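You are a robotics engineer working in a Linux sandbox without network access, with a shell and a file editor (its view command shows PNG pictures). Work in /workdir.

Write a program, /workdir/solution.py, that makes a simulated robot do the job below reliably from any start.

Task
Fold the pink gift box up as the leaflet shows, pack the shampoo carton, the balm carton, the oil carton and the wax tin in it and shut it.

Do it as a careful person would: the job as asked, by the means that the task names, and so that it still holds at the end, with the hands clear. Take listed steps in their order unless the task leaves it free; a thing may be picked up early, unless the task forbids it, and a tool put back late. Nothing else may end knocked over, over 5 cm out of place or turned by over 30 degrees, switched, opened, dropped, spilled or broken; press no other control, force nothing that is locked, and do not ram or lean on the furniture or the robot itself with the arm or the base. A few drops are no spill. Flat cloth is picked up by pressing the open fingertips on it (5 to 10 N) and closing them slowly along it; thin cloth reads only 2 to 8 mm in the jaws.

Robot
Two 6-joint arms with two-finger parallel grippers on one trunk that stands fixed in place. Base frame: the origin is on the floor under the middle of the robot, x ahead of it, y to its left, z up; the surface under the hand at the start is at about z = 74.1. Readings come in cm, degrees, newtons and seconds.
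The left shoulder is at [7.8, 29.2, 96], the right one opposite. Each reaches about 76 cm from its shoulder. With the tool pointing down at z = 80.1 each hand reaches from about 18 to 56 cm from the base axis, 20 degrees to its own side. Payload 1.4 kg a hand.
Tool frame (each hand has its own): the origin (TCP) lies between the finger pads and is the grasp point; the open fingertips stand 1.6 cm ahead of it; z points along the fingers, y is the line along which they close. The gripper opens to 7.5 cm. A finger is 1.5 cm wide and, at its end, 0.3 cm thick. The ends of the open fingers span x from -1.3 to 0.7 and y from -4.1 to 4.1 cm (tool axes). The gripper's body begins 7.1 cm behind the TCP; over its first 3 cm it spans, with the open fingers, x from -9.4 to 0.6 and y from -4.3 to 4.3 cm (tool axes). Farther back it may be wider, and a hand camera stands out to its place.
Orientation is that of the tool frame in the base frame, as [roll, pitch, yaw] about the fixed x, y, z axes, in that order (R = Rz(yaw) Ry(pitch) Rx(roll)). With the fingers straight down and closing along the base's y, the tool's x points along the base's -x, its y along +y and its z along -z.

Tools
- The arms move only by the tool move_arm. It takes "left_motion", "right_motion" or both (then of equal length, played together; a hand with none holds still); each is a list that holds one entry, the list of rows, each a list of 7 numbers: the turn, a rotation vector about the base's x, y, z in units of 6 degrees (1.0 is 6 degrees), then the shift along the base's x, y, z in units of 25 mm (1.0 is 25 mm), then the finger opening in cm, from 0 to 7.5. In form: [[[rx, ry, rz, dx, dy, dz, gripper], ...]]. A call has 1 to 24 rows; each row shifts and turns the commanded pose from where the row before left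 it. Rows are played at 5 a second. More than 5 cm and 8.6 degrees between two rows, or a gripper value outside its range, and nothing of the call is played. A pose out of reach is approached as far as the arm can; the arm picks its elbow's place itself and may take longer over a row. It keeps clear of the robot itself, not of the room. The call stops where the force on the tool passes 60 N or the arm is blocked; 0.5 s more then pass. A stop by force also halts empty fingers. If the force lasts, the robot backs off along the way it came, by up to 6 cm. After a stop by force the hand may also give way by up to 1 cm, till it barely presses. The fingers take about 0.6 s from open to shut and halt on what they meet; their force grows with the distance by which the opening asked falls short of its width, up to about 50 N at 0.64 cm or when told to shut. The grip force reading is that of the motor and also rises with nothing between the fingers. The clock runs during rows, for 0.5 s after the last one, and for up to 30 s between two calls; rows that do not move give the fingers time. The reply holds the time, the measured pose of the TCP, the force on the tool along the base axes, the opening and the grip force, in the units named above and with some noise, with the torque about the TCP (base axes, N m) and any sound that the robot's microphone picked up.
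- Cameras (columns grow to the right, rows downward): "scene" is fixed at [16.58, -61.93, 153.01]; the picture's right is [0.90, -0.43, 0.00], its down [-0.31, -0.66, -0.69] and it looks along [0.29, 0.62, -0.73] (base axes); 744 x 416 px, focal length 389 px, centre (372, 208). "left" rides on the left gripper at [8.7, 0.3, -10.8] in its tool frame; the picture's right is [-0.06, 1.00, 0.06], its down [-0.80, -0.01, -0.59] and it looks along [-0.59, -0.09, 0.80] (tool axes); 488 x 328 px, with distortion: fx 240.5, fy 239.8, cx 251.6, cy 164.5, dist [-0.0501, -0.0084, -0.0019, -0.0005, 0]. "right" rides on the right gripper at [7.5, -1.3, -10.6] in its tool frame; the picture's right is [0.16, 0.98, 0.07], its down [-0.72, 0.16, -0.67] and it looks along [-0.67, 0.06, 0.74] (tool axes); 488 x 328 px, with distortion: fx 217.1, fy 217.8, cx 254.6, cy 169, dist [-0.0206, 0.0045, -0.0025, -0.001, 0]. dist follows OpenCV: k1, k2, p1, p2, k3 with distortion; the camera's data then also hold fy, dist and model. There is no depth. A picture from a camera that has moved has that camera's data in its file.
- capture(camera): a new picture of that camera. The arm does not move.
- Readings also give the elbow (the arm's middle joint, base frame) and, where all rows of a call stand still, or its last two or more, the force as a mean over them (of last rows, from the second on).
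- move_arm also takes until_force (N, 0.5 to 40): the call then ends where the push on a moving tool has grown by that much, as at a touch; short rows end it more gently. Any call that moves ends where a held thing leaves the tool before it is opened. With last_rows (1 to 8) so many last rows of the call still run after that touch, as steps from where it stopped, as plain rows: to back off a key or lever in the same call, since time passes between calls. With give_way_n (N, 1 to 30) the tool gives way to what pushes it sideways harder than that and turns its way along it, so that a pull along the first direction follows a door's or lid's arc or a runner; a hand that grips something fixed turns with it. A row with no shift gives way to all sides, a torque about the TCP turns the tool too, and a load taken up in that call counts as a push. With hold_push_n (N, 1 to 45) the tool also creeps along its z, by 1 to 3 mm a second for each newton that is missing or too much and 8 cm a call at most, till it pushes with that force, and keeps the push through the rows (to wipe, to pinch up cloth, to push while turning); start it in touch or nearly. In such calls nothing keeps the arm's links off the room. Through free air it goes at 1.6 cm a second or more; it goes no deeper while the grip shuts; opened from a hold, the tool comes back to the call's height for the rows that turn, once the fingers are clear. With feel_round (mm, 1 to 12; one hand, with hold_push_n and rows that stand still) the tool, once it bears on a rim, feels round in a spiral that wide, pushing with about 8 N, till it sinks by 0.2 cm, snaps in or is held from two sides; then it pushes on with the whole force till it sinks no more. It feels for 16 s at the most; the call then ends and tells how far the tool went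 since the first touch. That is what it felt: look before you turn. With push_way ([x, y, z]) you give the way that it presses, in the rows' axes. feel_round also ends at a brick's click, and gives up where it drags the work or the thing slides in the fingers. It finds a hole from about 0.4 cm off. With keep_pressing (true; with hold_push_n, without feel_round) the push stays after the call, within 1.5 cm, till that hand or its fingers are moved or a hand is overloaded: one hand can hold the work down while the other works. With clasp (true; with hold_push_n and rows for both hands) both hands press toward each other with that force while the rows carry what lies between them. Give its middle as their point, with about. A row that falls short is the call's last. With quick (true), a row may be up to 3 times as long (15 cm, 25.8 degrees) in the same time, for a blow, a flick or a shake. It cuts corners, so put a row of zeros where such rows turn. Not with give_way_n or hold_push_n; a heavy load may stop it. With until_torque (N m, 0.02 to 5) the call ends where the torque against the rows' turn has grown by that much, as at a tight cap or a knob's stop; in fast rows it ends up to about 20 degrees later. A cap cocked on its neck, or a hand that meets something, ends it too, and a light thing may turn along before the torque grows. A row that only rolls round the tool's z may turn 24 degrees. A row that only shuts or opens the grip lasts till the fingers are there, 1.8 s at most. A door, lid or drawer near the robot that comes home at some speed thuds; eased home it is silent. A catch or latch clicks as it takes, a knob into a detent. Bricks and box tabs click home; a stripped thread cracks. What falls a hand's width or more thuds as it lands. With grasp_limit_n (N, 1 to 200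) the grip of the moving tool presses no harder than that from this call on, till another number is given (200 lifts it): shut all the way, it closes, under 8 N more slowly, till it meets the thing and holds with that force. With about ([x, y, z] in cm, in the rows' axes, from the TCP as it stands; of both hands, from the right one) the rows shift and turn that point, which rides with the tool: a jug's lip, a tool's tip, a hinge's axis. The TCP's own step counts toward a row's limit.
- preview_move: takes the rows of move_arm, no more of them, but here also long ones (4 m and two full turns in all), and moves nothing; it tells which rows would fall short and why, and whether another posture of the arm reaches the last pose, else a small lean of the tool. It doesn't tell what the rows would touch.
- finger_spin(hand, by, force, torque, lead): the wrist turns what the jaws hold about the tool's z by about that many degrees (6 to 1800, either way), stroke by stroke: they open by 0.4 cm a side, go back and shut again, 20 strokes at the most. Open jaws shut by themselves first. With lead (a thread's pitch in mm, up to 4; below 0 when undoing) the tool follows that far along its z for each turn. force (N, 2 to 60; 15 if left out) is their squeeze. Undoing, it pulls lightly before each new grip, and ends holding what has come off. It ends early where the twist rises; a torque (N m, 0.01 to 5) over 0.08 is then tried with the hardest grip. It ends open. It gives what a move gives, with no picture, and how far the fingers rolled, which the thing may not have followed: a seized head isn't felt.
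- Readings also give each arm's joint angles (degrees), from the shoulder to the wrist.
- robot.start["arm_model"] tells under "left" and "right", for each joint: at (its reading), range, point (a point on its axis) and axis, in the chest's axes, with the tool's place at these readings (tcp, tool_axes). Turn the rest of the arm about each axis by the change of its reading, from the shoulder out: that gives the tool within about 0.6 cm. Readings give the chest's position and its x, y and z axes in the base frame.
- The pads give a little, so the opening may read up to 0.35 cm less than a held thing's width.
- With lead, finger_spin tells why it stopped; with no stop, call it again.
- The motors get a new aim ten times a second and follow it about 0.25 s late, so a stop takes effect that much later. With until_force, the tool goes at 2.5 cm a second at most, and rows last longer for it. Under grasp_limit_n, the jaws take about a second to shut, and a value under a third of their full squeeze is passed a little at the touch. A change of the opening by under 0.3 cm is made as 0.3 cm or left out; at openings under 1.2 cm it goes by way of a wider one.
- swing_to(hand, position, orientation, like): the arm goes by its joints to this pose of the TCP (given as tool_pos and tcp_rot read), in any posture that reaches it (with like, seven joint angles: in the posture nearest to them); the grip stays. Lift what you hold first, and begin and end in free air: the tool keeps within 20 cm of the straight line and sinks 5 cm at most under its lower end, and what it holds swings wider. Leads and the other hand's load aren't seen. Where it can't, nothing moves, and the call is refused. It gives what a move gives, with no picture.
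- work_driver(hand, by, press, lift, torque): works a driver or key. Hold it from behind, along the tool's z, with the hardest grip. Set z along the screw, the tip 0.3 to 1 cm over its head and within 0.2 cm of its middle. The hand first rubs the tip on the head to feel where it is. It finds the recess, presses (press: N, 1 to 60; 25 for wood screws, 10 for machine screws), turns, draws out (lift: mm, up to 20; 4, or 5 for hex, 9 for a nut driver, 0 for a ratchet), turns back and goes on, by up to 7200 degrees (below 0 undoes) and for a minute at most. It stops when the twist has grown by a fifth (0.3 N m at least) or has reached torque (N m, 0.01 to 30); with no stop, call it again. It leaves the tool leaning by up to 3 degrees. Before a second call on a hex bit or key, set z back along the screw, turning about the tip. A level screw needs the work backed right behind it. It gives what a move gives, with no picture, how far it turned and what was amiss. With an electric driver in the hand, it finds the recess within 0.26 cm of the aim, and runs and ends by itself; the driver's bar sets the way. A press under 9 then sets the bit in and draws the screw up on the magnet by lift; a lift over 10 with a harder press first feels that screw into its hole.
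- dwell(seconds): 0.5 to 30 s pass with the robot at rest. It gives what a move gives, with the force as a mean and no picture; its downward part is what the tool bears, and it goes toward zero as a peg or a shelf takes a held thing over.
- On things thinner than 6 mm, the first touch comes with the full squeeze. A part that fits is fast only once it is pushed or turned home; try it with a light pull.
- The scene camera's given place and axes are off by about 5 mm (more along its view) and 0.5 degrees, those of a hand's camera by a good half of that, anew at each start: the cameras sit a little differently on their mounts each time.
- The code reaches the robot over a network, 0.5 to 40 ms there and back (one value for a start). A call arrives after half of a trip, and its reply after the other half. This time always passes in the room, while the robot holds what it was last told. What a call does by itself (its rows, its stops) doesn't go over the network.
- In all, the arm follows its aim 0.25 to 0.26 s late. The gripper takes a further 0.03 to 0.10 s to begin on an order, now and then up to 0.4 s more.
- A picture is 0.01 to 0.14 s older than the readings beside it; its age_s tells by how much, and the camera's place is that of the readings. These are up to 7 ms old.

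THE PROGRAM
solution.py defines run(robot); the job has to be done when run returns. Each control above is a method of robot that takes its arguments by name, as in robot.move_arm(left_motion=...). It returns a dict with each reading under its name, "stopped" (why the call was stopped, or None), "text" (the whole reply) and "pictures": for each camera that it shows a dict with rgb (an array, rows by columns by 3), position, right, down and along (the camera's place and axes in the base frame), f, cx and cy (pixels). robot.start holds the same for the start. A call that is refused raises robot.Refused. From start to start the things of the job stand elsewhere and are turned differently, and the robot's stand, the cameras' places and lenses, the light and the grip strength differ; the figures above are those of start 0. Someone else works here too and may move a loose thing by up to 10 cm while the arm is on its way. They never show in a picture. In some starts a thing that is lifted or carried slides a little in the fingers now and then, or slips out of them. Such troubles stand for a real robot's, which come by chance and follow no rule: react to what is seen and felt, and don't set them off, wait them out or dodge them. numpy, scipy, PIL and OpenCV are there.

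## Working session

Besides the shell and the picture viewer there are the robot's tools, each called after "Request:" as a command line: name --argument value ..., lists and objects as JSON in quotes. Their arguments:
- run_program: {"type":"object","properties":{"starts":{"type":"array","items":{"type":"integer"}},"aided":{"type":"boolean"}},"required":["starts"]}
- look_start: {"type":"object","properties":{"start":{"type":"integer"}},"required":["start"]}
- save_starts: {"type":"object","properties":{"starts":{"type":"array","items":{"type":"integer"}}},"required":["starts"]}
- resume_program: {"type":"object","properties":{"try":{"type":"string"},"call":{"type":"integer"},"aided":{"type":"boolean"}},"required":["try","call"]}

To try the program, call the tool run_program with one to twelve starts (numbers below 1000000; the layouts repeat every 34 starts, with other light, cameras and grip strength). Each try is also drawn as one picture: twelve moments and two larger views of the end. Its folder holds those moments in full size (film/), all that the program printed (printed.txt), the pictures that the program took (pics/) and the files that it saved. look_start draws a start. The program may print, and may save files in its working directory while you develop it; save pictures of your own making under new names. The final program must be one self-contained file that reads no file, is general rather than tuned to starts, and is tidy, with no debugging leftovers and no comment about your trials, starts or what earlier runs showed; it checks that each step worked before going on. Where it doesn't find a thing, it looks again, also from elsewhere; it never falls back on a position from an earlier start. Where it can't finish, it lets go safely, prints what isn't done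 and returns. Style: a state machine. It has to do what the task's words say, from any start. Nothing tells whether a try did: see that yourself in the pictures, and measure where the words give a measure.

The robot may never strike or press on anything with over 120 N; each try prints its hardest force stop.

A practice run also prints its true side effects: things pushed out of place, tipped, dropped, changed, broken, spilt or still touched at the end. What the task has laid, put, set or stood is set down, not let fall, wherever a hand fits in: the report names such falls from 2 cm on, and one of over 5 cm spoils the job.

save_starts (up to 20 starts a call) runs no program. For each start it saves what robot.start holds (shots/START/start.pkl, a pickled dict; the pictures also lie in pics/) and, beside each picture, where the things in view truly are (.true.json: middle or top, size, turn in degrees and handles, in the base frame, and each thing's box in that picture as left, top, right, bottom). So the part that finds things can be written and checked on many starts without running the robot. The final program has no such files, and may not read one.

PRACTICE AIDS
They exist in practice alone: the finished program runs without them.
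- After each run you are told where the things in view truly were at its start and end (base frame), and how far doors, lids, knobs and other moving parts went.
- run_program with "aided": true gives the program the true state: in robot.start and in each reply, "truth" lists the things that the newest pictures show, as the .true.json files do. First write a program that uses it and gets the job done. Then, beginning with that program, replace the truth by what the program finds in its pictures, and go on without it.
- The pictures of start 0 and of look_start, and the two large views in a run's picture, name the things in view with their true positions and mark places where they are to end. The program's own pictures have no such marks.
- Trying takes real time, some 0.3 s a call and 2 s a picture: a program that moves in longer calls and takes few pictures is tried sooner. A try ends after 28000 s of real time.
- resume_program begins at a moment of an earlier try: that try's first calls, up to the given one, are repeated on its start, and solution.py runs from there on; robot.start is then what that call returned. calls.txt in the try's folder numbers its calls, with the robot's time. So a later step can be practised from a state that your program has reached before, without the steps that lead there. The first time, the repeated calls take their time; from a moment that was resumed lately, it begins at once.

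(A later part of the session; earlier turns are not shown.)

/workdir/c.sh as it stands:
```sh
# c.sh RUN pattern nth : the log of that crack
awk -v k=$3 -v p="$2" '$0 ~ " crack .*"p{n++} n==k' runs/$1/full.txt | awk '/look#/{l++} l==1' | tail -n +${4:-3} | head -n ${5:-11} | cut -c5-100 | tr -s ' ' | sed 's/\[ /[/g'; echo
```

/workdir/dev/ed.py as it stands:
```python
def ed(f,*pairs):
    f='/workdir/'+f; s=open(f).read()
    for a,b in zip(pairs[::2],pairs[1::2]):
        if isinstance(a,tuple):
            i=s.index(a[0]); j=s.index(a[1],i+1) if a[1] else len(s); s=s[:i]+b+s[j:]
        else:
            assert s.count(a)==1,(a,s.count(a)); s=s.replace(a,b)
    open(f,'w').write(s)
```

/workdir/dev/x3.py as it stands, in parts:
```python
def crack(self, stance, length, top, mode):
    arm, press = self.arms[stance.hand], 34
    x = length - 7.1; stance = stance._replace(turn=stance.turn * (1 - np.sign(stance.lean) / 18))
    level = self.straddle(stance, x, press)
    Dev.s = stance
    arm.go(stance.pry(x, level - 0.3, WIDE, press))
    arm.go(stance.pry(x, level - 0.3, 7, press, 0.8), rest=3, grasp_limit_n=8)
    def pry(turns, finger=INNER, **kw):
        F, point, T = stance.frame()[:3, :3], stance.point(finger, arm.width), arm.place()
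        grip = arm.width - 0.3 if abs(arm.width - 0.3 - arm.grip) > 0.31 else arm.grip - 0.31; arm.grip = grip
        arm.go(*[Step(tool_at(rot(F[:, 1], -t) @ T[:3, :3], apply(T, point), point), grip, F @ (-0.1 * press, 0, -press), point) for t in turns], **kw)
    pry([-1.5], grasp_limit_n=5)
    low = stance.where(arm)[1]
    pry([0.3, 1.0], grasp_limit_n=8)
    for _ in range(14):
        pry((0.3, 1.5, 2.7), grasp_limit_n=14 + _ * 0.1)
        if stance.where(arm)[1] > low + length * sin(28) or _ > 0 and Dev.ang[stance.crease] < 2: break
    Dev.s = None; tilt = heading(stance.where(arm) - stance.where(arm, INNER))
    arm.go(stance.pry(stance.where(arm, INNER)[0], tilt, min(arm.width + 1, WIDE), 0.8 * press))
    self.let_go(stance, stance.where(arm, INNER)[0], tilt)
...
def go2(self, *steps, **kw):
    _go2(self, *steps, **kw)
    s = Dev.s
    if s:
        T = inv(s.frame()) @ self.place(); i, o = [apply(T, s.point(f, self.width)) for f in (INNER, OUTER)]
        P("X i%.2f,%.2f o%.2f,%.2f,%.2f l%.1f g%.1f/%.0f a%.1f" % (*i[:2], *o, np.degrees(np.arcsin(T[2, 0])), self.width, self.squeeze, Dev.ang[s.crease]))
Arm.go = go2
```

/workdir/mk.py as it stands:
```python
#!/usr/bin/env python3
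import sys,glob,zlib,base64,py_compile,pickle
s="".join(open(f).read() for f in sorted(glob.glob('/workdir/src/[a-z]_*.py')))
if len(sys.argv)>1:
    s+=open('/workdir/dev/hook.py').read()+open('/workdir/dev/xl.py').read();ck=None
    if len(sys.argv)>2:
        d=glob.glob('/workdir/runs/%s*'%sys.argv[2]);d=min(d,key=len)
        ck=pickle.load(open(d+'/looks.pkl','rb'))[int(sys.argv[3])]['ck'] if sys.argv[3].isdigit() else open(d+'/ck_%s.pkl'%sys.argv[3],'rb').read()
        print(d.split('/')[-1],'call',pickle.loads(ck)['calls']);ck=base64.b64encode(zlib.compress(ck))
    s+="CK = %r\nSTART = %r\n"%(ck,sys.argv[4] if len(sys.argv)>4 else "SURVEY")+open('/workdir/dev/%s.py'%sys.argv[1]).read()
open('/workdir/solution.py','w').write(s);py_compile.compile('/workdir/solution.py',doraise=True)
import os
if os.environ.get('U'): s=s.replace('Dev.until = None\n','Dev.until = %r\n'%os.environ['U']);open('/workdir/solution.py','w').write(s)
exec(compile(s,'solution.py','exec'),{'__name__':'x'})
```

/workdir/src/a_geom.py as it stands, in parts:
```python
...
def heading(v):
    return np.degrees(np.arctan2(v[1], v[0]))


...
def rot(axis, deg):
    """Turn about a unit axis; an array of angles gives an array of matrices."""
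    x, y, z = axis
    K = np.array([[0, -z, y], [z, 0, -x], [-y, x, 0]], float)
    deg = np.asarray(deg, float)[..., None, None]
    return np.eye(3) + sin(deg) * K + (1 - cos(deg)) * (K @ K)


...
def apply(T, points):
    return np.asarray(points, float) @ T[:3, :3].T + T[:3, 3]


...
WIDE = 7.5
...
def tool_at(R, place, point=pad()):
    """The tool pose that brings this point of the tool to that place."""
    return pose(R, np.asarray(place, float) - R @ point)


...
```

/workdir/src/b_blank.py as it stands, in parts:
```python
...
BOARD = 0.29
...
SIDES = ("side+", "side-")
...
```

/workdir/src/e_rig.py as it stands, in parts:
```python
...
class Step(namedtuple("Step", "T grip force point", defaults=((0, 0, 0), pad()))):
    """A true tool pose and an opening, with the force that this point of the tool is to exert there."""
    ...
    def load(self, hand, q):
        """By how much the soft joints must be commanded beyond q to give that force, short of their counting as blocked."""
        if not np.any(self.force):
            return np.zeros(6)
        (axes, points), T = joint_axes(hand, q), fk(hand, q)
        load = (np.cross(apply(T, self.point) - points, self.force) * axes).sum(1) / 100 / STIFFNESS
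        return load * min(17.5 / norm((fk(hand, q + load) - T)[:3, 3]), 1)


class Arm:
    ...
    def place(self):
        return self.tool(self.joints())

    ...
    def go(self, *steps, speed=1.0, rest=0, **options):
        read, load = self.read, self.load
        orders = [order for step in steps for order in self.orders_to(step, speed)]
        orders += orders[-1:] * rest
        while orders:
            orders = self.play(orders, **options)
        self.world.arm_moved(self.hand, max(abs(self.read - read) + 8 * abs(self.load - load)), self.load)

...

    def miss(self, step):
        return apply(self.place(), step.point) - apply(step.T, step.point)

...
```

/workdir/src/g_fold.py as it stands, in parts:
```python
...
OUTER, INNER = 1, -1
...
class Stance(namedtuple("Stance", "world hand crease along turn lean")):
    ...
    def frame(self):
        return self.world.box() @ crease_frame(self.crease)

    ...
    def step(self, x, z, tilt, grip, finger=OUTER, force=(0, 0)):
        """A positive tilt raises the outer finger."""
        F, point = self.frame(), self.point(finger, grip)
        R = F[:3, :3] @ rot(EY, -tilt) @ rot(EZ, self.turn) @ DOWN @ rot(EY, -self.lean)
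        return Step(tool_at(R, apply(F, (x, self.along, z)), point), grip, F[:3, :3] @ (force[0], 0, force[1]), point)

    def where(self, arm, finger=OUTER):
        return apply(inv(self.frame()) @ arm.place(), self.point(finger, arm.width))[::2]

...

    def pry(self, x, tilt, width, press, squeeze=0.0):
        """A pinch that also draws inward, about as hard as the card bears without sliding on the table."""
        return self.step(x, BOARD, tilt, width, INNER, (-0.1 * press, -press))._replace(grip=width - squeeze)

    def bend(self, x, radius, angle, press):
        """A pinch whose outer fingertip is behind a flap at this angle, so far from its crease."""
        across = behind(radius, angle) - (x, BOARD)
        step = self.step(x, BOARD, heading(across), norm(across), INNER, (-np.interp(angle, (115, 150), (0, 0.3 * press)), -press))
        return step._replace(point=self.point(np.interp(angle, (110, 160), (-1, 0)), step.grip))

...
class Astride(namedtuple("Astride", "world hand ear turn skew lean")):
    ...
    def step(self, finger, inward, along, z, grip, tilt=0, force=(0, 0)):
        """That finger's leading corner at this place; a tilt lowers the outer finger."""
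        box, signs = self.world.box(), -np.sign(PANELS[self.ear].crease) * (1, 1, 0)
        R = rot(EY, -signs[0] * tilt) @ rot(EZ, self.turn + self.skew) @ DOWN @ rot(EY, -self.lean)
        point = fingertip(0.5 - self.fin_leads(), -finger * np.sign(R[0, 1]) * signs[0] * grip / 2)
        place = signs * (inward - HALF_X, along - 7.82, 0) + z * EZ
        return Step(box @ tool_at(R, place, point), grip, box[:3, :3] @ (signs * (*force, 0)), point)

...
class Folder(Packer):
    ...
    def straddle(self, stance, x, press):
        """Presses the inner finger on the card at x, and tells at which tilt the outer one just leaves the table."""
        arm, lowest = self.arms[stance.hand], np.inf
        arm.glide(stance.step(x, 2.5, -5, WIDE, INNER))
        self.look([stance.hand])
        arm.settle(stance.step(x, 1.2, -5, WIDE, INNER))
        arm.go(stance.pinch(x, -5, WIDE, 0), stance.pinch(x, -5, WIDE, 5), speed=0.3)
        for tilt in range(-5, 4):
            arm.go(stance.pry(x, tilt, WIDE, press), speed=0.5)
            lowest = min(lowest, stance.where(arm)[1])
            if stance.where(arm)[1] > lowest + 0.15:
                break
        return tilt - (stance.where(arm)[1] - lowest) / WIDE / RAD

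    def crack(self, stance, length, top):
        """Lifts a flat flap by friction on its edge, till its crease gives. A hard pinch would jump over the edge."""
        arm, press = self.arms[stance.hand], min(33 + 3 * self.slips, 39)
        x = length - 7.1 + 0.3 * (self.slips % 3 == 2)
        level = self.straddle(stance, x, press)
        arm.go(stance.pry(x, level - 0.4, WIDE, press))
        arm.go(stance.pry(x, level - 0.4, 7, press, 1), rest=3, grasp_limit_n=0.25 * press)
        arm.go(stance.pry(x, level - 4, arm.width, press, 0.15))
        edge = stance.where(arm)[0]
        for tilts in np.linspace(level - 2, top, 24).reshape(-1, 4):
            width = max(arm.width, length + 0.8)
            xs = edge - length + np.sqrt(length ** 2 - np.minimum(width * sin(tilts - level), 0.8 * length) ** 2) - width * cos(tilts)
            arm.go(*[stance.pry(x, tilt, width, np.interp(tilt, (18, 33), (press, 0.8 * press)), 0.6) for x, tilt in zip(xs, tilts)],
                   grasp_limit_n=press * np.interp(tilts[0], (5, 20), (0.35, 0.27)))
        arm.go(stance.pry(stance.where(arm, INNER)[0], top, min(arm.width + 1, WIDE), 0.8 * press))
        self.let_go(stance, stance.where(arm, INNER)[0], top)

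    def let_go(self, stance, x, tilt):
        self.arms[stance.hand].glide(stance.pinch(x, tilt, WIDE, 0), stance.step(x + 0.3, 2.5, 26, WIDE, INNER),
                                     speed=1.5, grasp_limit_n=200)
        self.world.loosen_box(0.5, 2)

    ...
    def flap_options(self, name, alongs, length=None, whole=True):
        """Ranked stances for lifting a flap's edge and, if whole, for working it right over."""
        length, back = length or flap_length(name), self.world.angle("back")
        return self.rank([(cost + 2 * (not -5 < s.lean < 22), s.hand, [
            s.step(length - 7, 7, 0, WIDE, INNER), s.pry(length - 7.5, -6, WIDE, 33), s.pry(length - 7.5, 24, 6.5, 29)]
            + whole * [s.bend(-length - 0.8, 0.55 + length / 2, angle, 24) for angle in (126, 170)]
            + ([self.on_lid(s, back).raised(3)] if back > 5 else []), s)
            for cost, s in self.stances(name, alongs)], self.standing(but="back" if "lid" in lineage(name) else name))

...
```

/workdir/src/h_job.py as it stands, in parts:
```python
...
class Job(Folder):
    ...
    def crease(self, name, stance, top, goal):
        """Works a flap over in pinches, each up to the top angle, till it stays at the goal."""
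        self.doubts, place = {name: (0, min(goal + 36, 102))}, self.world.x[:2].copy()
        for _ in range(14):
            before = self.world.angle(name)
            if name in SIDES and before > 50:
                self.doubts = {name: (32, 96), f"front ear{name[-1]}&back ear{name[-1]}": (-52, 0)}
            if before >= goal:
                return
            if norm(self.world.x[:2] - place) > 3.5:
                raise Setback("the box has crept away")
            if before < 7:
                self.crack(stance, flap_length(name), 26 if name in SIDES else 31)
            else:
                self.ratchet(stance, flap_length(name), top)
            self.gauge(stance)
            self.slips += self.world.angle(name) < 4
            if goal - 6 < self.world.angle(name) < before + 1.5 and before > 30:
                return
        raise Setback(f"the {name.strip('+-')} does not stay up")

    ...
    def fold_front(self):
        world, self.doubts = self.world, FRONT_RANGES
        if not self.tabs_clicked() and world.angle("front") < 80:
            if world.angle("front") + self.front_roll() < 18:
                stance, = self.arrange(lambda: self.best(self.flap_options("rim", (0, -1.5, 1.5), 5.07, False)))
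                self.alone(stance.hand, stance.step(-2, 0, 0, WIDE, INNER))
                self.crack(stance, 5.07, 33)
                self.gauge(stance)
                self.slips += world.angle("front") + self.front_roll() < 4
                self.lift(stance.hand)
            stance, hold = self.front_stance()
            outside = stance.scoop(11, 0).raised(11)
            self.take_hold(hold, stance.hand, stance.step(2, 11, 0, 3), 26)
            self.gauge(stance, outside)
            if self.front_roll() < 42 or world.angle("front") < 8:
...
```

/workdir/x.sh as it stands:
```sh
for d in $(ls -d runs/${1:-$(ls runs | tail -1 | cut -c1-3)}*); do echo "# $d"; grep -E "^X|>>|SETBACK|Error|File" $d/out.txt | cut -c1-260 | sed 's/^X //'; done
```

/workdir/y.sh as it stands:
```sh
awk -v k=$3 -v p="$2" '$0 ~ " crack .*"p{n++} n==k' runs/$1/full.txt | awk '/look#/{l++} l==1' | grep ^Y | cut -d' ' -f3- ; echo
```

Request:
resume_program --try "097_start6" --call 24 --aided true

```text
start 6: the program ran to its end; ended at 143 s after 106 calls; force stops 0; side effects: none; picture: runs/103_start6/film.png
truly, at the start (base frame, cm): pink gift box middle [50.7, 5.0, 74.1], turned 0.0 degrees; shampoo carton middle [42.9, 43.4, 75.0], turned 44.0 degrees; pink gift box inside top [50.7, 5.2, 74.3], turned 0.0 degrees; balm carton middle [38.0, -36.3, 75.1], turned -124.0 degrees; oil carton middle [59.1, -35.0, 75.1], turned 164.0 degrees; wax tin middle [32.5, -5.3, 75.1], turned -33.0 degrees; pink gift box left back ear middle [39.2, 15.5, 74.1], turned to 0.0 degrees (shut 90.0, open 0.0); pink gift box left side middle [39.2, 5.0, 74.1], turned to 0.0 degrees (shut 90.0, open 0.0); pink gift box left lid wing middle [40.2, 25.8, 74.1], turned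 to 0.0 degrees (shut 90.0, open 0.0); pink gift box back wall middle [50.7, 15.6, 74.1], turned to -0.0 degrees (shut 90.0, open 0.0); pink gift box left front ear middle [39.2, -5.7, 74.1], turned to -0.0 degrees (shut 90.0, open 0.0); pink gift box lid middle [50.7, 25.6, 74.1], turned to 0.0 degrees (shut 90.0, open 0.0); pink gift box inner wall middle [50.7, -10.8, 74.1], turned to 0.0 degrees (shut 90.0, open 0.0); pink gift box front wall middle [50.7, -5.5, 74.1], turned to -0.0 degrees (shut 90.0, open 0.0); pink gift box wall top middle [50.7, -8.2, 74.1], turned to -0.0 degrees (shut 90.0, open 0.0); pink gift box lid flap middle [50.6, 35.1, 74.1], turned to 0.0 degrees (shut 90.0, open 0.0)
truly, at the end (base frame, cm): pink gift box middle [50.6, 5.0, 74.1], turned 0.0 degrees; shampoo carton middle [42.9, 43.4, 75.0], turned 44.0 degrees; pink gift box inside top [50.6, 5.2, 74.3], turned 0.0 degrees; balm carton middle [38.0, -36.3, 75.1], turned -124.0 degrees; oil carton middle [59.1, -35.0, 75.1], turned 164.0 degrees; wax tin middle [32.5, -5.3, 75.1], turned -33.0 degrees; pink gift box left lid wing middle [40.1, 25.8, 74.1], turned to 0.5 degrees (shut 90.0, open 0.0); pink gift box lid middle [50.6, 25.5, 74.1], turned to 0.0 degrees (shut 90.0, open 0.0); pink gift box left back ear middle [39.1, 15.5, 74.1], turned to 0.1 degrees (shut 90.0, open 0.0); pink gift box lid flap middle [50.6, 35.1, 74.1], turned to 0.1 degrees (shut 90.0, open 0.0); pink gift box back wall middle [50.6, 15.5, 74.1], turned to -0.1 degrees (shut 90.0, open 0.0); pink gift box right lid wing middle [61.1, 25.9, 74.1], turned to 0.2 degrees (shut 90.0, open 0.0); pink gift box left side middle [39.1, 5.0, 74.1], turned to 0.1 degrees (shut 90.0, open 0.0); pink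 gift box right back ear middle [62.1, 15.5, 74.1], turned to 0.0 degrees (shut 90.0, open 0.0); pink gift box right side middle [62.1, 5.0, 74.1], turned to 0.0 degrees (shut 90.0, open 0.0); pink gift box left front ear middle [39.1, -5.7, 74.1], turned to 0.0 degrees (shut 90.0, open 0.0)
truly, parts that move: pink gift box left back ear turns from 90 (shut) to 0 (open) degrees: 0 at the start, 0 to 0.1 on the way, 0.1 at the end; pink gift box left side turns from 90 (shut) to 0 (open) degrees: 0 at the start, 0 to 11.8 on the way, 0.1 at the end; pink gift box left lid wing turns from 90 (shut) to 0 (open) degrees: 0 at the start, 0 to 10.1 on the way, 0.5 at the end; pink gift box back wall turns from 90 (shut) to 0 (open) degrees: -0 at the start, -0.1 to 0.1 on the way, -0.1 at the end; pink gift box left front ear turns from 90 (shut) to 0 (open) degrees: -0 at the start, -0 to -0 on the way, 0 at the end; pink gift box lid turns from 90 (shut) to 0 (open) degrees: 0 at the start, 0 to 0.1 on the way, 0 at the end; pink gift box inner wall turns from 90 (shut) to 0 (open) degrees: 0 at the start, 0 to 0 on the way, -0 at the end; pink gift box front wall turns from 90 (shut) to 0 (open) degrees: -0 at the start, -0 to -0 on the way, 0 at the end
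```

```bash
cd /workdir && ./x.sh
```

```text
# runs/103_start6
left side- -3 90 12 0
i-2.06,-3.30 o5.41,-3.90,-0.28 l-12.0 g7.5/0 a0.0
i-2.04,-3.32 o4.94,-3.88,-0.31 l-11.6 g7.0/6 a0.2
i-1.70,-3.32 o4.89,-3.82,-0.30 l-12.1 g6.6/6 a0.0
i-1.72,-3.35 o4.88,-3.85,-0.21 l-11.6 g6.6/7 a1.4
i-1.74,-3.40 o4.78,-3.89,0.07 l-11.2 g6.5/14 a5.1
i-1.75,-3.40 o4.75,-3.89,0.38 l-10.6 g6.5/12 a8.9
i-1.68,-3.46 o4.68,-3.93,0.72 l-9.9 g6.4/13 a11.8
i-1.68,-3.44 o3.99,-3.88,0.83 l-9.6 g5.8/0 a0.0
left side- -3 90 12 1
i-2.00,-3.39 o5.47,-3.96,-0.26 l-11.3 g7.5/0 a0.0
i-1.72,-3.48 o5.09,-4.00,-0.32 l-11.0 g6.8/6 a0.0
i-1.46,-3.47 o5.06,-3.93,-0.32 l-11.5 g6.5/10 a0.1
i-1.50,-3.55 o5.03,-4.00,-0.22 l-11.1 g6.5/10 a1.3
i-1.47,-3.57 o4.96,-4.01,0.07 l-10.3 g6.4/15 a4.8
i-1.52,-3.59 o4.89,-4.03,0.37 l-9.6 g6.4/14 a8.5
i-1.49,-3.60 o4.85,-4.02,0.64 l-8.6 g6.4/13 a10.9
i-1.49,-3.64 o4.20,-4.03,0.79 l-8.2 g5.8/0 a0.0
left wing- 0 -90 4 0
i-2.86,-0.18 o4.60,0.54,-0.28 l-3.8 g7.5/0 a0.1
i-2.57,-0.19 o4.26,0.47,-0.27 l-3.8 g6.9/12 a0.2
i-2.52,-0.27 o4.17,0.42,-0.29 l-3.3 g6.7/4 a0.0
i-2.25,-0.24 o4.18,0.43,-0.16 l-2.9 g6.5/9 a2.4
i-2.25,-0.22 o4.11,0.42,0.19 l-2.9 g6.4/14 a7.2
i-2.27,-0.25 o4.03,0.38,0.52 l-3.1 g6.4/12 a10.1
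i-2.43,-0.25 o3.57,0.33,0.82 l-3.3 g6.1/0 a0.4
left wing- 0 -90 4 1
i-2.84,-0.24 o4.61,0.48,-0.29 l-4.2 g7.5/0 a0.4
i-2.68,-0.24 o4.22,0.42,-0.34 l-4.4 g6.9/10 a0.5
i-2.54,-0.25 o4.17,0.40,-0.32 l-4.3 g6.8/0 a0.2
i-2.29,-0.24 o4.22,0.40,-0.25 l-4.0 g6.5/6 a1.6
i-2.50,-0.25 o3.93,0.39,0.08 l-4.1 g6.5/13 a6.2
i-2.48,-0.21 o3.91,0.38,0.42 l-4.4 g6.4/11 a9.5
i-2.53,-0.25 o3.58,0.28,0.68 l-4.5 g6.2/0 a0.5
```

```bash
cd /workdir && ./y.sh 097_start6 wing- 4 | tail -11;  ./y.sh 097_start6 flap 2 | tail -10 | head -7; ./y.sh 097_start6 flap 3 | tail -10; ./c.sh 095_start6 wing- 3 10 9
```

```text
t-1.0 i-3.01,-0.21 o4.48,-0.33 g7.5/0 a1.4
t-0.9 i-2.72,-0.26 o4.21,-0.37 g6.9/15 a1.6
t-3.5 i-2.54,0.05 o4.19,-0.36 g6.8/0 a1.3
t0.0 i-2.10,-0.26 o4.20,-0.26 g6.3/13 a3.2
t3.7 i-2.19,-0.22 o4.05,0.18 g6.3/11 a9.8
t8.7 i-2.08,-0.20 o4.01,0.73 g6.2/13 a17.8
t13.0 i-2.29,-0.08 o3.64,1.28 g6.1/9 a25.2
t17.8 i-2.01,-0.05 o3.48,1.71 g5.8/8 a32.1
t22.4 i-1.80,0.12 o3.24,2.20 g5.5/7 a38.3
t21.7 i-2.00,0.39 o3.88,2.73 g6.3/0 a14.4

t-1.2 i-2.99,-0.17 o3.59,-0.30 g6.6/14 a1.4
t-2.0 i-2.81,-0.17 o3.66,-0.40 g6.5/9 a0.1
t-0.9 i-2.90,-0.18 o3.57,-0.28 g6.5/9 a2.0
t4.1 i-2.74,-0.16 o3.50,0.29 g6.3/12 a10.2
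t7.3 i-2.77,-0.15 o3.41,0.64 g6.2/10 a15.4
t12.0 i-2.74,-0.12 o2.88,1.07 g5.7/0 a2.8
t15.2 i-2.71,-0.13 o2.05,1.17 g4.9/0 a2.8
t-1.9 i-3.10,-0.15 o3.57,-0.36 g6.7/11 a3.0
t-2.0 i-2.92,-0.13 o3.75,-0.36 g6.7/10 a2.7
t-1.3 i-3.12,-0.11 o3.56,-0.25 g6.7/10 a4.0
t3.7 i-3.03,-0.12 o3.54,0.30 g6.6/13 a12.6
t7.4 i-3.09,-0.08 o3.36,0.76 g6.5/10 a19.4
t11.7 i-3.00,-0.09 o3.20,1.20 g6.3/10 a26.8
t16.3 i-2.76,-0.04 o3.02,1.65 g6.0/10 a33.8
t21.0 i-2.48,-0.02 o2.81,2.02 g5.7/7 a40.1
t21.9 i-2.48,0.41 o3.62,2.86 g6.6/0 a15.8

[-5.8 22. -0.2] m [-0.1 0.2 -0.5] F [4 0 -33] g7.5/0 
[-5.8 22. -0.2] m [-0.1 0.2 -0.5] F [4 1 -32] g7.5/0 
[-5.9 22. -0.1] m [-0.2 0.2 -0.4] F [-7 1 -30] g7.5/0 
[-6.3 22.1 -0.2] m [-0.6 0.3 -0.5] F [2 2 -32] g6.8/6 box=49.5,5.2,0,t0
[-6.6 22. -0.2] m [-0.9 0.2 -0.5] F [5 1 -33] g6.7/14 w-=2
[-6.5 22. -0.2] m [0.1 0.2 -0.5] F [6 0 -33] g6.5/9 w-=8
[-6.4 22.1 -0.1] m [0.3 0.3 -0.4] F [6 0 -34] g6.4/12 w-=20
[-6.4 22.1 -0. ] m [0.1 0.3 -0.3] F [6 0 -34] g6.2/9 w-=32
[-6.4 22.2 0.3] m [0.1 0.4 -0. ] F [7 1 -34] g5.8/5 w-=44
```

```bash
cd /workdir && python3 - <<'E'
exec(open('dev/ed.py').read())
ed('dev/x3.py', '''    pry([-1.5], grasp_limit_n=5)
''','', '''    pry([0.3, 1.0], grasp_limit_n=8)
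''','', 'rest=3, grasp_limit_n=8','rest=3, grasp_limit_n=10', 'grasp_limit_n=14 + _ * 0.1','grasp_limit_n=0.48 * press', '(-0.1 * press, 0, -press)', '(-0.25 * press, 0, -press)', 'self.arms[stance.hand], 34','self.arms[stance.hand], 40',
'Dev.ang[s.crease]))','Dev.ang[s.crease]), (self.force @ s.frame()[:3, :3]).round())')
E
./mk.py x3 097_start6 survey side-,wing-
```

```text
097_start6 call 24
```

Request:
resume_program --try "097_start6" --call 24 --aided true

```text
start 6: the program ran to its end; ended at 86 s after 48 calls; force stops 0; side effects: care box is still touched; picture: runs/104_start6/film.png
truly, at the start (base frame, cm): pink gift box middle [50.7, 5.0, 74.1], turned 0.0 degrees; shampoo carton middle [42.9, 43.4, 75.0], turned 44.0 degrees; pink gift box inside top [50.7, 5.2, 74.3], turned 0.0 degrees; balm carton middle [38.0, -36.3, 75.1], turned -124.0 degrees; oil carton middle [59.1, -35.0, 75.1], turned 164.0 degrees; wax tin middle [32.5, -5.3, 75.1], turned -33.0 degrees; pink gift box left back ear middle [39.2, 15.5, 74.1], turned to 0.0 degrees (shut 90.0, open 0.0); pink gift box left side middle [39.2, 5.0, 74.1], turned to 0.0 degrees (shut 90.0, open 0.0); pink gift box left lid wing middle [40.2, 25.8, 74.1], turned to 0.0 degrees (shut 90.0, open 0.0); pink gift box back wall middle [50.7, 15.6, 74.1], turned to -0.0 degrees (shut 90.0, open 0.0); pink gift box left front ear middle [39.2, -5.7, 74.1], turned to -0.0 degrees (shut 90.0, open 0.0); pink gift box lid middle [50.7, 25.6, 74.1], turned to 0.0 degrees (shut 90.0, open 0.0); pink gift box inner wall middle [50.7, -10.8, 74.1], turned to 0.0 degrees (shut 90.0, open 0.0); pink gift box front wall middle [50.7, -5.5, 74.1], turned to -0.0 degrees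 (shut 90.0, open 0.0); pink gift box wall top middle [50.7, -8.2, 74.1], turned to -0.0 degrees (shut 90.0, open 0.0); pink gift box lid flap middle [50.6, 35.1, 74.1], turned to 0.0 degrees (shut 90.0, open 0.0)
truly, at the end (base frame, cm): pink gift box middle [51.5, 5.0, 74.1], turned 0.0 degrees; shampoo carton middle [42.9, 43.4, 75.0], turned 44.0 degrees; pink gift box inside top [51.5, 5.1, 74.3], turned 0.0 degrees; balm carton middle [38.0, -36.3, 75.1], turned -124.0 degrees; oil carton middle [59.1, -35.0, 75.1], turned 164.0 degrees; wax tin middle [32.5, -5.3, 75.1], turned -33.0 degrees; pink gift box left side middle [40.0, 5.0, 74.4], turned to 5.8 degrees (shut 90.0, open 0.0); pink gift box left back ear middle [40.1, 15.5, 74.4], turned to 0.1 degrees (shut 90.0, open 0.0); pink gift box back wall middle [51.6, 15.5, 74.1], turned to 0.0 degrees (shut 90.0, open 0.0); pink gift box left front ear middle [39.9, -5.7, 74.4], turned to 0.1 degrees (shut 90.0, open 0.0); pink gift box left lid wing middle [41.1, 25.9, 74.1], turned to 0.0 degrees (shut 90.0, open 0.0); pink gift box front wall middle [51.4, -5.6, 74.1], turned to 0.1 degrees (shut 90.0, open 0.0); pink gift box wall top middle [51.4, -8.2, 74.1], turned to 0.0 degrees (shut 90.0, open 0.0); pink gift box lid middle [51.6, 25.5, 74.1], turned to -0.0 degrees (shut 90.0, open 0.0); pink gift box inner wall middle [51.4, -10.9, 74.1], turned to -0.0 degrees (shut 90.0, open 0.0); pink gift box right side middle [63.0, 4.9, 74.1], turned to 0.0 degrees (shut 90.0, open 0.0)
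truly, parts that move: pink gift box left back ear turns from 90 (shut) to 0 (open) degrees: 0 at the start, 0 to 0.1 on the way, 0.1 at the end; pink gift box left side turns from 90 (shut) to 0 (open) degrees: 0 at the start, 0 to 20.4 on the way, 5.8 at the end; pink gift box left lid wing turns from 90 (shut) to 0 (open) degrees: 0 at the start, 0 to 0 on the way, 0 at the end; pink gift box back wall turns from 90 (shut) to 0 (open) degrees: -0 at the start, -0 to 0.1 on the way, 0 at the end; pink gift box left front ear turns from 90 (shut) to 0 (open) degrees: -0 at the start, -0 to 0.1 on the way, 0.1 at the end; pink gift box lid turns from 90 (shut) to 0 (open) degrees: 0 at the start, -0.1 to 0 on the way, -0 at the end; pink gift box inner wall turns from 90 (shut) to 0 (open) degrees: 0 at the start, 0 to 0 on the way, -0 at the end; pink gift box front wall turns from 90 (shut) to 0 (open) degrees: -0 at the start, -0 to 0.1 on the way, 0.1 at the end
```

```bash
cd /workdir && ./x.sh
```

```text
# runs/104_start6
left side- -3 90 12 0
i-2.21,-3.21 o5.26,-3.73,-0.28 l-12.3 g7.5/0 a0.0 [-3.  2. 35.]
i-2.11,-3.27 o4.97,-3.79,-0.31 l-11.9 g7.1/7 a0.1 [ 4. -1. 37.]
i-2.25,-3.39 o4.80,-3.88,0.03 l-10.4 g7.1/17 a3.9 [12. -0. 40.]
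i-2.24,-3.49 o4.75,-3.97,0.32 l-9.3 g7.0/18 a7.7 [13.  1. 42.]
i-2.40,-3.45 o4.54,-3.91,0.74 l-8.8 g7.0/16 a11.8 [12. -0. 38.]
i-2.84,-3.43 o3.70,-3.87,0.86 l-8.3 g6.6/0 a0.2 [11. -1. 39.]
left side- -3 90 12 1
i-1.87,-3.30 o5.56,-3.89,-0.34 l-11.8 g7.5/0 a0.2 [-3.  1. 37.]
i-1.69,-3.35 o5.01,-3.88,-0.31 l-11.6 g6.7/12 a0.3 [ 3. -0. 37.]
i-1.72,-3.57 o4.94,-4.09,-0.02 l-10.6 g6.7/16 a4.0 [11.  1. 39.]
i-1.96,-3.45 o4.69,-3.97,0.35 l-9.8 g6.7/15 a7.4 [11. -1. 38.]
i-1.97,-3.50 o4.62,-4.01,0.64 l-9.1 g6.7/16 a11.0 [10. -0. 40.]
i-2.02,-3.56 o4.51,-4.06,0.90 l-8.1 g6.6/17 a14.2 [11. -1. 39.]
i-2.08,-3.61 o4.37,-4.09,1.19 l-7.3 g6.6/15 a17.1 [12. -0. 41.]
i-2.02,-3.64 o4.23,-4.07,1.49 l-6.6 g6.4/15 a20.4 [11. -1. 40.]
i-1.66,-3.71 o3.74,-4.08,1.60 l-5.8 g5.6/0 a5.8 [13. -2. 40.]
i-1.70,-3.74 o3.18,-4.05,1.64 l-5.1 g5.1/0 a5.8 [14. -1. 41.]
i-1.70,-3.73 o2.67,-3.99,1.70 l-4.6 g4.7/0 a5.8 [12. -1. 40.]
  >> stopped in row 3 (left hand): the arm was blocked (hand on something outside); the commanded pose is now the measured one
  File "solution.py", line 2579, in pry
  File "solution.py", line 2603, in go2
  File "solution.py", line 2496, in go
  File "solution.py", line 1007, in go
  File "solution.py", line 981, in play
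```

```bash
cd /workdir && python3 - <<'E'
exec(open('dev/ed.py').read())
ed('src/g_fold.py', ('    def crack(self','    def let_go'), '''    def crack(self, stance, length, rise):
        """Lifts a flat flap's edge by friction, so far that its crease gives. After slips it presses and draws harder."""
        arm, stance = self.arms[stance.hand], stance.on_corner()
        press, draw = ((33, 4), (36, 7), (39, 10))[min(self.slips, 2)]
        x = length - 7.1 + 0.3 * (self.slips % 4 == 3)
        level = self.straddle(stance, x, press) - 0.3
        arm.go(stance.pin(x, level, WIDE, press))
        arm.go(stance.pin(x, level, 7, press)._replace(grip=6.1), rest=3, grasp_limit_n=0.45 * press)
        low = stance.where(arm)[1]
        for turns in range(18):
            inward = np.clip(draw + 8 * (stance.where(arm, INNER)[0] - x + 0.2), 2, draw)
            arm.nip()
            arm.go(*[stance.pry(arm, turn, inward, press) for turn in (0.3, 1.5, 2.7)])
            press -= turns > 6
            if stance.where(arm)[1] > low + rise or turns > 1 and arm.squeeze < 1.5 or arm.width < length + 0.3:
                break
        arm.go(stance.pry(arm, 0, 0, 25)._replace(grip=min(arm.width + 1, WIDE)))
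        self.let_go(stance, stance.where(arm, INNER)[0], heading(stance.where(arm) - stance.where(arm, INNER)))

''',
('    def pry(self','    def bend('), '''    def on_corner(self):
        """This stance, turned so that the outer fingertip's lowest corner is the first to meet the card's edge."""
        return self._replace(turn=self.turn - 5 * np.sign(self.turn * self.lean))

    def pin(self, x, tilt, width, press):
        """A pinch that also draws the card a little inward."""
        return self.step(x, BOARD, tilt, width, INNER, (-0.1 * press, -press))

    def pry(self, arm, turn, inward, press):
        """A turn about the inner fingertip from where the hand is, which leaves no twist in the wrist."""
        F, T, point = self.frame()[:3, :3], arm.place(), self.point(INNER, arm.width)
        return Step(tool_at(rot(F[:, 1], -turn) @ T[:3, :3], apply(T, point), point), arm.grip, F @ (-inward, 0, -press), point)

''',
'arm.go(stance.pry(x, tilt, WIDE, press), speed=0.5)','arm.go(stance.pin(x, tilt, WIDE, press), speed=0.5)',
's.pry(length - 7.5, -6, WIDE, 33), s.pry(length - 7.5, 24, 6.5, 29)]','s.pin(length - 7.1, -5, WIDE, 33), s.pin(length - 7, 26, 6.5, 27)]')
ed('src/e_rig.py','17.5 / norm','17 / norm','''    def miss(self''','''    def nip(self):
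        """Sets an opening a little under the present one; the gripper ignores an order that differs too little from the last."""
        self.grip = self.width - 0.3 if abs(self.width - 0.3 - self.grip) > 0.31 else self.grip - 0.31

    def miss(self''')
ed('src/h_job.py','26 if name in SIDES else 31','2.7','self.crack(stance, 5.07, 33)','self.crack(stance, 5.07, 3.4)')
E
cat src/f_pack.py
```

```text
# ---------------------------------------------------------------- packing

BITE = 1.25   # how far below a good's top the fingertips reach


class Grasp(namedtuple("Grasp", "hand turn lean")):
    """A hand that closes across a good's width."""

    def step(self, good, opening, rise=0.0):
        R, point = rot(EZ, heading(good.T[:, 0]) + self.turn) @ DOWN @ rot(EY, -self.lean), np.array([-0.25, 0, 1.6])
        return Step(tool_at(R, good.place() + (good.size[2] - BITE + rise) * EZ, point),
                    min(good.size[1] + opening, WIDE), point=point)


class Hook(namedtuple("Hook", "outward slant turn length")):
    """Shut fingers that reach over a good in this direction, to draw it so far the other way."""

    def step(self, good, drawn, pull=0.0):
        F, point = rot(EZ, self.outward), np.array([-0.4, 0, 1.6])
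        beyond = ((good.corners() - good.place()) @ F[:, 0]).max() + 1.1 * np.tan(RAD * (self.slant + 16)) - drawn
        R = F @ rot(EY, -self.slant) @ rot(EZ, self.turn) @ DOWN
        return Step(tool_at(R, good.place() + F @ (beyond, 0, 1.2), point), 0.2, -pull * F[:, 0], point)


class Packer(Rig):
    """The ways of finding, fetching and stowing the goods."""

    def find_goods(self, views, names):
        """Takes for each good the find on which the views agree best."""
        world, eyes, poses = self.world, [self.world.eye(view) for view in views], self.world.poses()
        for name in names:
            masks = [cv2.dilate(view.tinted(KINDS[name][0]), np.ones((5, 5))) for view in views]
            best = (1.0, None)
            for good, score in itertools.chain(*[spot_good(*seen, name, poses, world.x[2]) for seen in zip(views, eyes)]):
                for view, eye, mask in zip(views, eyes, masks):
                    px = view.project(eye, good.dots(0.8))[None]
                    score += 0.5 * np.mean(view.shows(px) * (2.0 * sample(mask, px) - 1))
                if self.inland(good.place()) > 0 and score > best[0]:
                    best = (score, good)
            world.goods.pop(name, None)
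            if best[1]:
                world.goods[name] = best[1]

    def seek_goods(self, names, views=()):
        """Looks for these goods from where the hands are, then from elsewhere."""
        self.find_goods([*views, *self.look()], names)
        for (x, y, turn), hand in itertools.product(((32, 36, 0), (24, 44, 45), (22, 22, -20), (36, 12, -30)), HANDS):
            missing = [name for name in names if name not in self.world.goods]
            if missing:
                self.alone(hand, Step(pose(rot(EZ, turn * SIDE[hand]) @ DOWN, (x, y * SIDE[hand], self.world.x[2] + 21)), 3))
                self.find_goods(self.look(), missing)

    def sight(self, view, guess, resize=0.005):
        """The good as the view shows it near the guess, or None."""
        eye, poses = self.world.eye(view), self.world.poses()
        hull = cv2.convexHull(np.float32(view.project(eye, guess.corners())))
        near = [blob for blob in blobs(view, guess.name) if cv2.intersectConvexConvex(hull, blob)[0] > 0.25 * cv2.contourArea(blob)]
        if near:
            good, overlap = fit_good(view, eye, cv2.convexHull(np.vstack(near))[:, 0], guess, poses, resize)
            if overlap > 0.55:
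                return good
        return None

    def slot(self, good):
        """Where the good is let down in the box, and how it is then slid to make room for the next one."""
        (length, width, _), packed = good.size, [other.corners() for other in self.world.packed.values()]
        if not packed:
            x, y, turn, slide = width / 2 - 7.2, 0.2, 90, (0, 0)
        elif len(packed) == 1:
            left = packed[0][:, 0].max()
            x, y, turn = (left + 8.9) / 2, 6.8 - width / 2, 0
            slide = (left + length / 2 + 0.1 - x, 0.2)
        elif len(packed) == 2:
            back = packed[1][:, 1].min()
            x, y, turn = 7.0 - width / 2, (back - 7.35) / 2, 90
            slide = (0, back - length / 2 - 0.1 - y)
        else:
            x, y = (packed[0][:, 0].max() + packed[2][:, 0].min()) / 2, (packed[1][:, 1].min() - 6.5) / 2
            turn, slide = 0, (0, 0)
        box = self.world.box()
        return good._replace(T=box @ pose(rot(EZ, turn), (x, y, BOARD))), box[:3, :2] @ slide

    def grasps(self, good, opening):
        """Ranked ways of holding the good where it is."""
        options = []
        for hand, turn, lean in itertools.product(HANDS, range(0, 360, 30 if good.name == TIN else 180), (0, 10, 20, 30, -10, -20)):
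            grasp = Grasp(hand, turn, lean)
            options.append((0.0015 * lean ** 2, hand, [grasp.step(good, opening, rise) for rise in (0, 7.5)], grasp))
        return self.rank(options, self.standing(good.name), (), self.leeway(good))

    def leeway(self, good):
        """How far a hand may enter the leaflet's space, since the good lies free there."""
        return max(7 - self.off_leaflet(good.place()), 0)

    def draw_near(self, good):
        """Hooks the fingers behind a good that no hand can take, and draws it to where one can."""
        hand = "left" if good.place()[1] > 0 else "right"
        arm, blocks, options = self.arms[hand], self.standing(good.name) + panel_blocks(self.world.poses()), []
        outward = heading(good.place()[:2] - SHOULDER[hand][:2])
        for veer, length in itertools.product(range(-80, 81, 20), range(3, 22, 3)):
            shift = -length * rot(EZ, outward + veer)[:, 0]
            swept = good.dots() + np.linspace(0, shift, 8)[:, None]
            gaps = np.min([block_distance(swept - 2 * EZ, *block).min(1) for block in blocks], 0)
            if gaps.min() > min(gaps[0] - 0.2, 1.5) and self.inland(swept[-1]).min() > 3:
                ease = self.best(self.grasps(good.moved(pose(p=0.85 * shift)), 2.4))[0]
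                cost = min(0.1 * length + 0.01 * abs(veer) - ease, 16 - 0.4 * length * cos(veer))
                hooks = [Hook(outward + veer, slant, turn, length) for slant in (10, 25, 38, 50) for turn in (90, -90)]
                options += [(cost + 0.0008 * hook.slant ** 2, hand, [hook.step(good, -1).raised(6), hook.step(good, -1),
                                                                     hook.step(good, length)], hook) for hook in hooks]
        hook = self.best(self.rank(options, self.standing(good.name), (), self.leeway(good) + 2))[1]
        if hook is None:
            raise Setback(f"the {good.name} is out of reach")
        self.alone(hand, hook.step(good, -1))
        good = self.confirm(hand, good)
        arm.settle(hook.step(good, -1))
        arm.go(hook.step(good, 0, 1), hook.step(good, hook.length, 1), speed=0.6, rest=1)
        arm.relax()
        self.world.goods[good.name] = good.moved(hook.step(good, hook.length).T @ inv(hook.step(good, 0).T))
        self.lift(hand)

    def confirm(self, hand, good):
        """The good as the hand over it sees it."""
        seen = self.sight(self.picture(hand), good, 0.04)
        if seen is None or norm(seen.place() - good.place()) > 3:
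            raise Setback(f"the {good.name} is not where it was")
        return seen

    def pick(self, good, grasp):
        arm = self.arms[grasp.hand]
        opening = 2.4 if self.room(grasp.hand, [grasp.step(good, 2.4)], self.standing(good.name))[0] > 1 else 1.2
        self.alone(grasp.hand, grasp.step(good, opening))
        good = self.confirm(grasp.hand, good)
        arm.settle(grasp.step(good, opening, 3))
        good = self.world.goods[good.name] = self.confirm(grasp.hand, good)
        arm.settle(grasp.step(good, opening, BITE + 0.6))
        arm.go(grasp.step(good, opening), speed=0.4, rest=1)
        if arm.miss(grasp.step(good, opening))[2] > 0.6:
            raise Setback(f"the fingers do not pass the {good.name}")
        arm.go(grasp.step(good, -1.2), rest=6, grasp_limit_n=9)
        if abs(arm.width - good.size[1]) > 0.7:
            raise Setback(f"the {good.name} is not in the jaws")
        arm.carry(good)
        del self.world.goods[good.name]
        self.lift(grasp.hand)

    def check_load(self, arm):
        """Looks at the box, and at how the good now sits in the jaws."""
        view = self.look([arm.hand])[0]
        seen = self.sight(view, arm.carried.moved(arm.place()))
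        if arm.width < arm.carried.size[1] - 0.9:
            raise Setback(f"the {arm.carried.name} has slipped out")
        if seen:
            arm.carry(seen)

    def stow(self, grasp):
        """Sets the carried good down in its slot."""
        arm, world = self.arms[grasp.hand], self.world

        def above(rise):
            step = grasp.step(self.slot(arm.carried)[0], 0)
            held, slot = arm.carried.moved(step.T), self.slot(arm.carried)[0]
            return Step(pose(p=slot.place() - held.place() + rise * EZ) @ step.T, arm.grip, point=step.point)

        self.alone(arm.hand, above(0))
        for _ in range(3):
            for rise in (5.8, 3.0):
                self.check_load(arm)
                arm.settle(above(rise))
            arm.go(above(1.2), speed=0.4, rest=1)
            if arm.miss(above(1.2))[2] < 0.5:
                break
            arm.go(above(5.8))
            world.loosen_box(0.5, 2)
            self.review(arm.hand)
        else:
            raise Setback(f"the {arm.carried.name} does not go into its place")
        slid = above(0.15)._replace(T=pose(p=self.slot(arm.carried)[1]) @ above(0.15).T)
        arm.go(above(0.5), slid.raised(0.3), slid.raised(-0.15)._replace(force=-2 * EZ), speed=0.3, rest=1)
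        world.packed[arm.carried.name] = arm.carried.moved(inv(world.box()) @ slid.raised(-0.15).T)
        self.open_jaws(arm)
        world.loosen_box(0.5, 2)
        self.review(arm.hand)

    def open_jaws(self, arm):
        arm.carried = None
        arm.relax()
        arm.go(arm.here()._replace(grip=min(arm.width + 1.0, WIDE)), speed=0.4, rest=2, grasp_limit_n=200)
        arm.go(arm.here().raised(2), speed=0.5)
        self.lift(arm.hand)

    def review(self, hand):
        """Measures where the packed goods lie."""
        world, view = self.world, self.look([hand, "scene"])[0]
        for name, good in world.packed.items():
            seen = self.sight(view, good.moved(world.box()))
            if seen:
                world.packed[name] = seen.moved(inv(world.box()))

    def set_down(self, arm, blocks=()):
        """Lowers the carried good on a free spot of the table, away from these blocks too."""
        good, blocks, options = arm.carried, [*blocks, *self.standing(), *panel_blocks(self.world.poses())], []
        for x, y, turn in itertools.product(range(28, 53, 4), range(8, 53, 4), range(0, 360, 45)):
            lying = good._replace(T=pose(rot(EZ, turn), (x, y * SIDE[arm.hand], self.world.x[2])))
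            gap = min(self.inland(lying.dots()).min(), *(block_distance(lying.dots(), *block).min() for block in blocks))
            step = Step(lying.T @ inv(good.T), arm.grip)
            options.append((0.02 * y - min(gap, 5), arm.hand, [step, step.raised(7.5)], step))
        step = self.best(self.rank(options))[1]
        self.lift(arm.hand)
        self.alone(arm.hand, step)
        arm.go(step.raised(1), step._replace(force=-2 * EZ), speed=0.6, rest=1)
        self.open_jaws(arm)
```

```bash
cd /workdir && grep -h ">>" runs/08[2-9]*/out.txt runs/079*/out.txt | sed -E 's/[0-9.]+/N/g' | sort | uniq -c | sort -rn | cut -c1-260 | head -20; grep -n -B6 -A14 "fell short" runs/089_start9/full.txt | cut -c1-250 | head -50
```

```text
     20   >> heard: click, click
     10   >> stopped in row N (right hand): the held thing left the tool; the commanded pose is now the measured one
     10   >> stopped in row N (left hand): the held thing left the tool; the commanded pose is now the measured one
      8   >> stopped in row N (left hand): the arm was blocked (hand on something outside); the commanded pose is now the measured one
      4   >> the left forearm leant on something, up to N N
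      4   >> left hand out of reach, approached as far as the arm can: row N (row N: the arm would meet the other arm; short by N cm and N degrees)
      3   >> right hand out of reach, approached as far as the arm can: row N (row N: the arm would meet the robot's body; short by N cm and N degrees)
      3   >> right hand out of reach, approached as far as the arm can: row N (row N: the arm would meet the other arm; short by N cm and N degrees)
      2   >> the right forearm leant on something, up to N N
      2   >> stopped in row N (right hand): the force on the tool passed its limit at N N (the readings are from after the stop); the commanded pose is now the measured one
      2   >> stopped in row N (right hand): the arm was blocked (hand on something outside); the commanded pose is now the measured one
      2   >> stopped in row N (left hand): the force on the tool passed its limit at N N (the readings are from after the stop); the commanded pose is now the measured one
      1   >> right hand out of reach, approached as far as the arm can: row N (row N: joint N at its end (N is at the shoulder); short by N cm and N degrees)
2520-  r [ 1.9 -8.4  0.4] m [-0.1 -0.1 -0.7] F [-1  0  0] g2.6/0 
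2521-  r [ 2.1 -7.2  0.3] m [ 0.2 -0.1 -0.1] F [1 0 0] g2.6/0 
2522-  r [ 2.4 -9.   1.8] m [ 0.4 -0.1 -0. ] F [0 0 0] g6.8/0 
2523-  r [ 2.4 -5.7  7.6] m [ 0.1 -0.1  0. ] F [0 0 1] g6.8/0 
2524-  >> left hand out of reach, approached as far as the arm can: row 6 (row 6: the arm would meet the other arm; short by 3.2 cm and 5.0 degrees)
2525-  l [ 1.5 -4.7  3. ] m [ 4.4 -8.7  1.5] F [ 3 -9  3] g5.9/1 
2526:SETBACK the left arm fell short play ['fold_front', 'release', 'relax']
2527-   cpu 21
2528-== recover
2529-  >> left hand out of reach, approached as far as the arm can: row 1 (row 1: the arm would meet the other arm; short by 4.1 cm and 6.0 degrees)
2530-  l [ 1.5 -4.7  2.9] m [ 0.  -0.  -0.1] F [  5 -11   4] g5.9/0 
2531:SETBACK the left arm fell short play ['recover', 'relax', 'go']
2532-   cpu 0
2533-== recover
2534-  l [ 1.5 -4.7  2.9] m [ 0. -0. -0.] F [  4 -11   1] g5.9/0 
2535-  >> right hand out of reach, approached as far as the arm can: row 1 (row 1: the arm would meet the other arm; short by 0.4 cm and 1.0 degrees)
2536-  r [ 4.2 -8.8  8.1] m [ 1.8 -3.2  0.5] F [-2  9 -2] g6.7/0 
2537-  l [ 1.6 -4.9  3.1] m [ 0.1 -0.2  0.2] F [  4 -12   3] g7.5/0 
2538-  r [ 4.8 -9.7  9.1] m [ 0.6 -0.9  1. ] F [ 1  2 -2] g7.4/0 box=39.8,-16.7,9,t0
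2539-  r [  4.9 -10.    9.6] m [ 0.1 -0.3  0.5] F [ 1  1 -2] g7.4/0 be-=98
2540-  >> left hand out of reach, approached as far as the arm can: row 2 (row 2: the arm would meet the other arm; short by 0.6 cm and 0.0 degrees)
2541-  l [ 2.  -6.   5.5] m [ 0.4 -1.1 -2.1] F [ 0 -2  5] g7.5/1 be-=93
2542-  r [-10.9 -18.6  17.4] m [0.1 0.3 0. ] F [-1 -1  0] g7.5/0 
2543-  l [ 0.4 49.6 23.5] m [ 0.6 -2.7  6.1] F [-1  0  0] g7.5/0 
2544- look#229 c2673 lrs 0.91 [-0.   0.1  0.4  0.8] fe-:95/90 front:91/90 rim:74/80 inner:76/99
2545-  l [ 1.7 21.1 15.2] m [ 0.4  0.1 -0.2] F [ 3 -4  1] g0.5/0 
```

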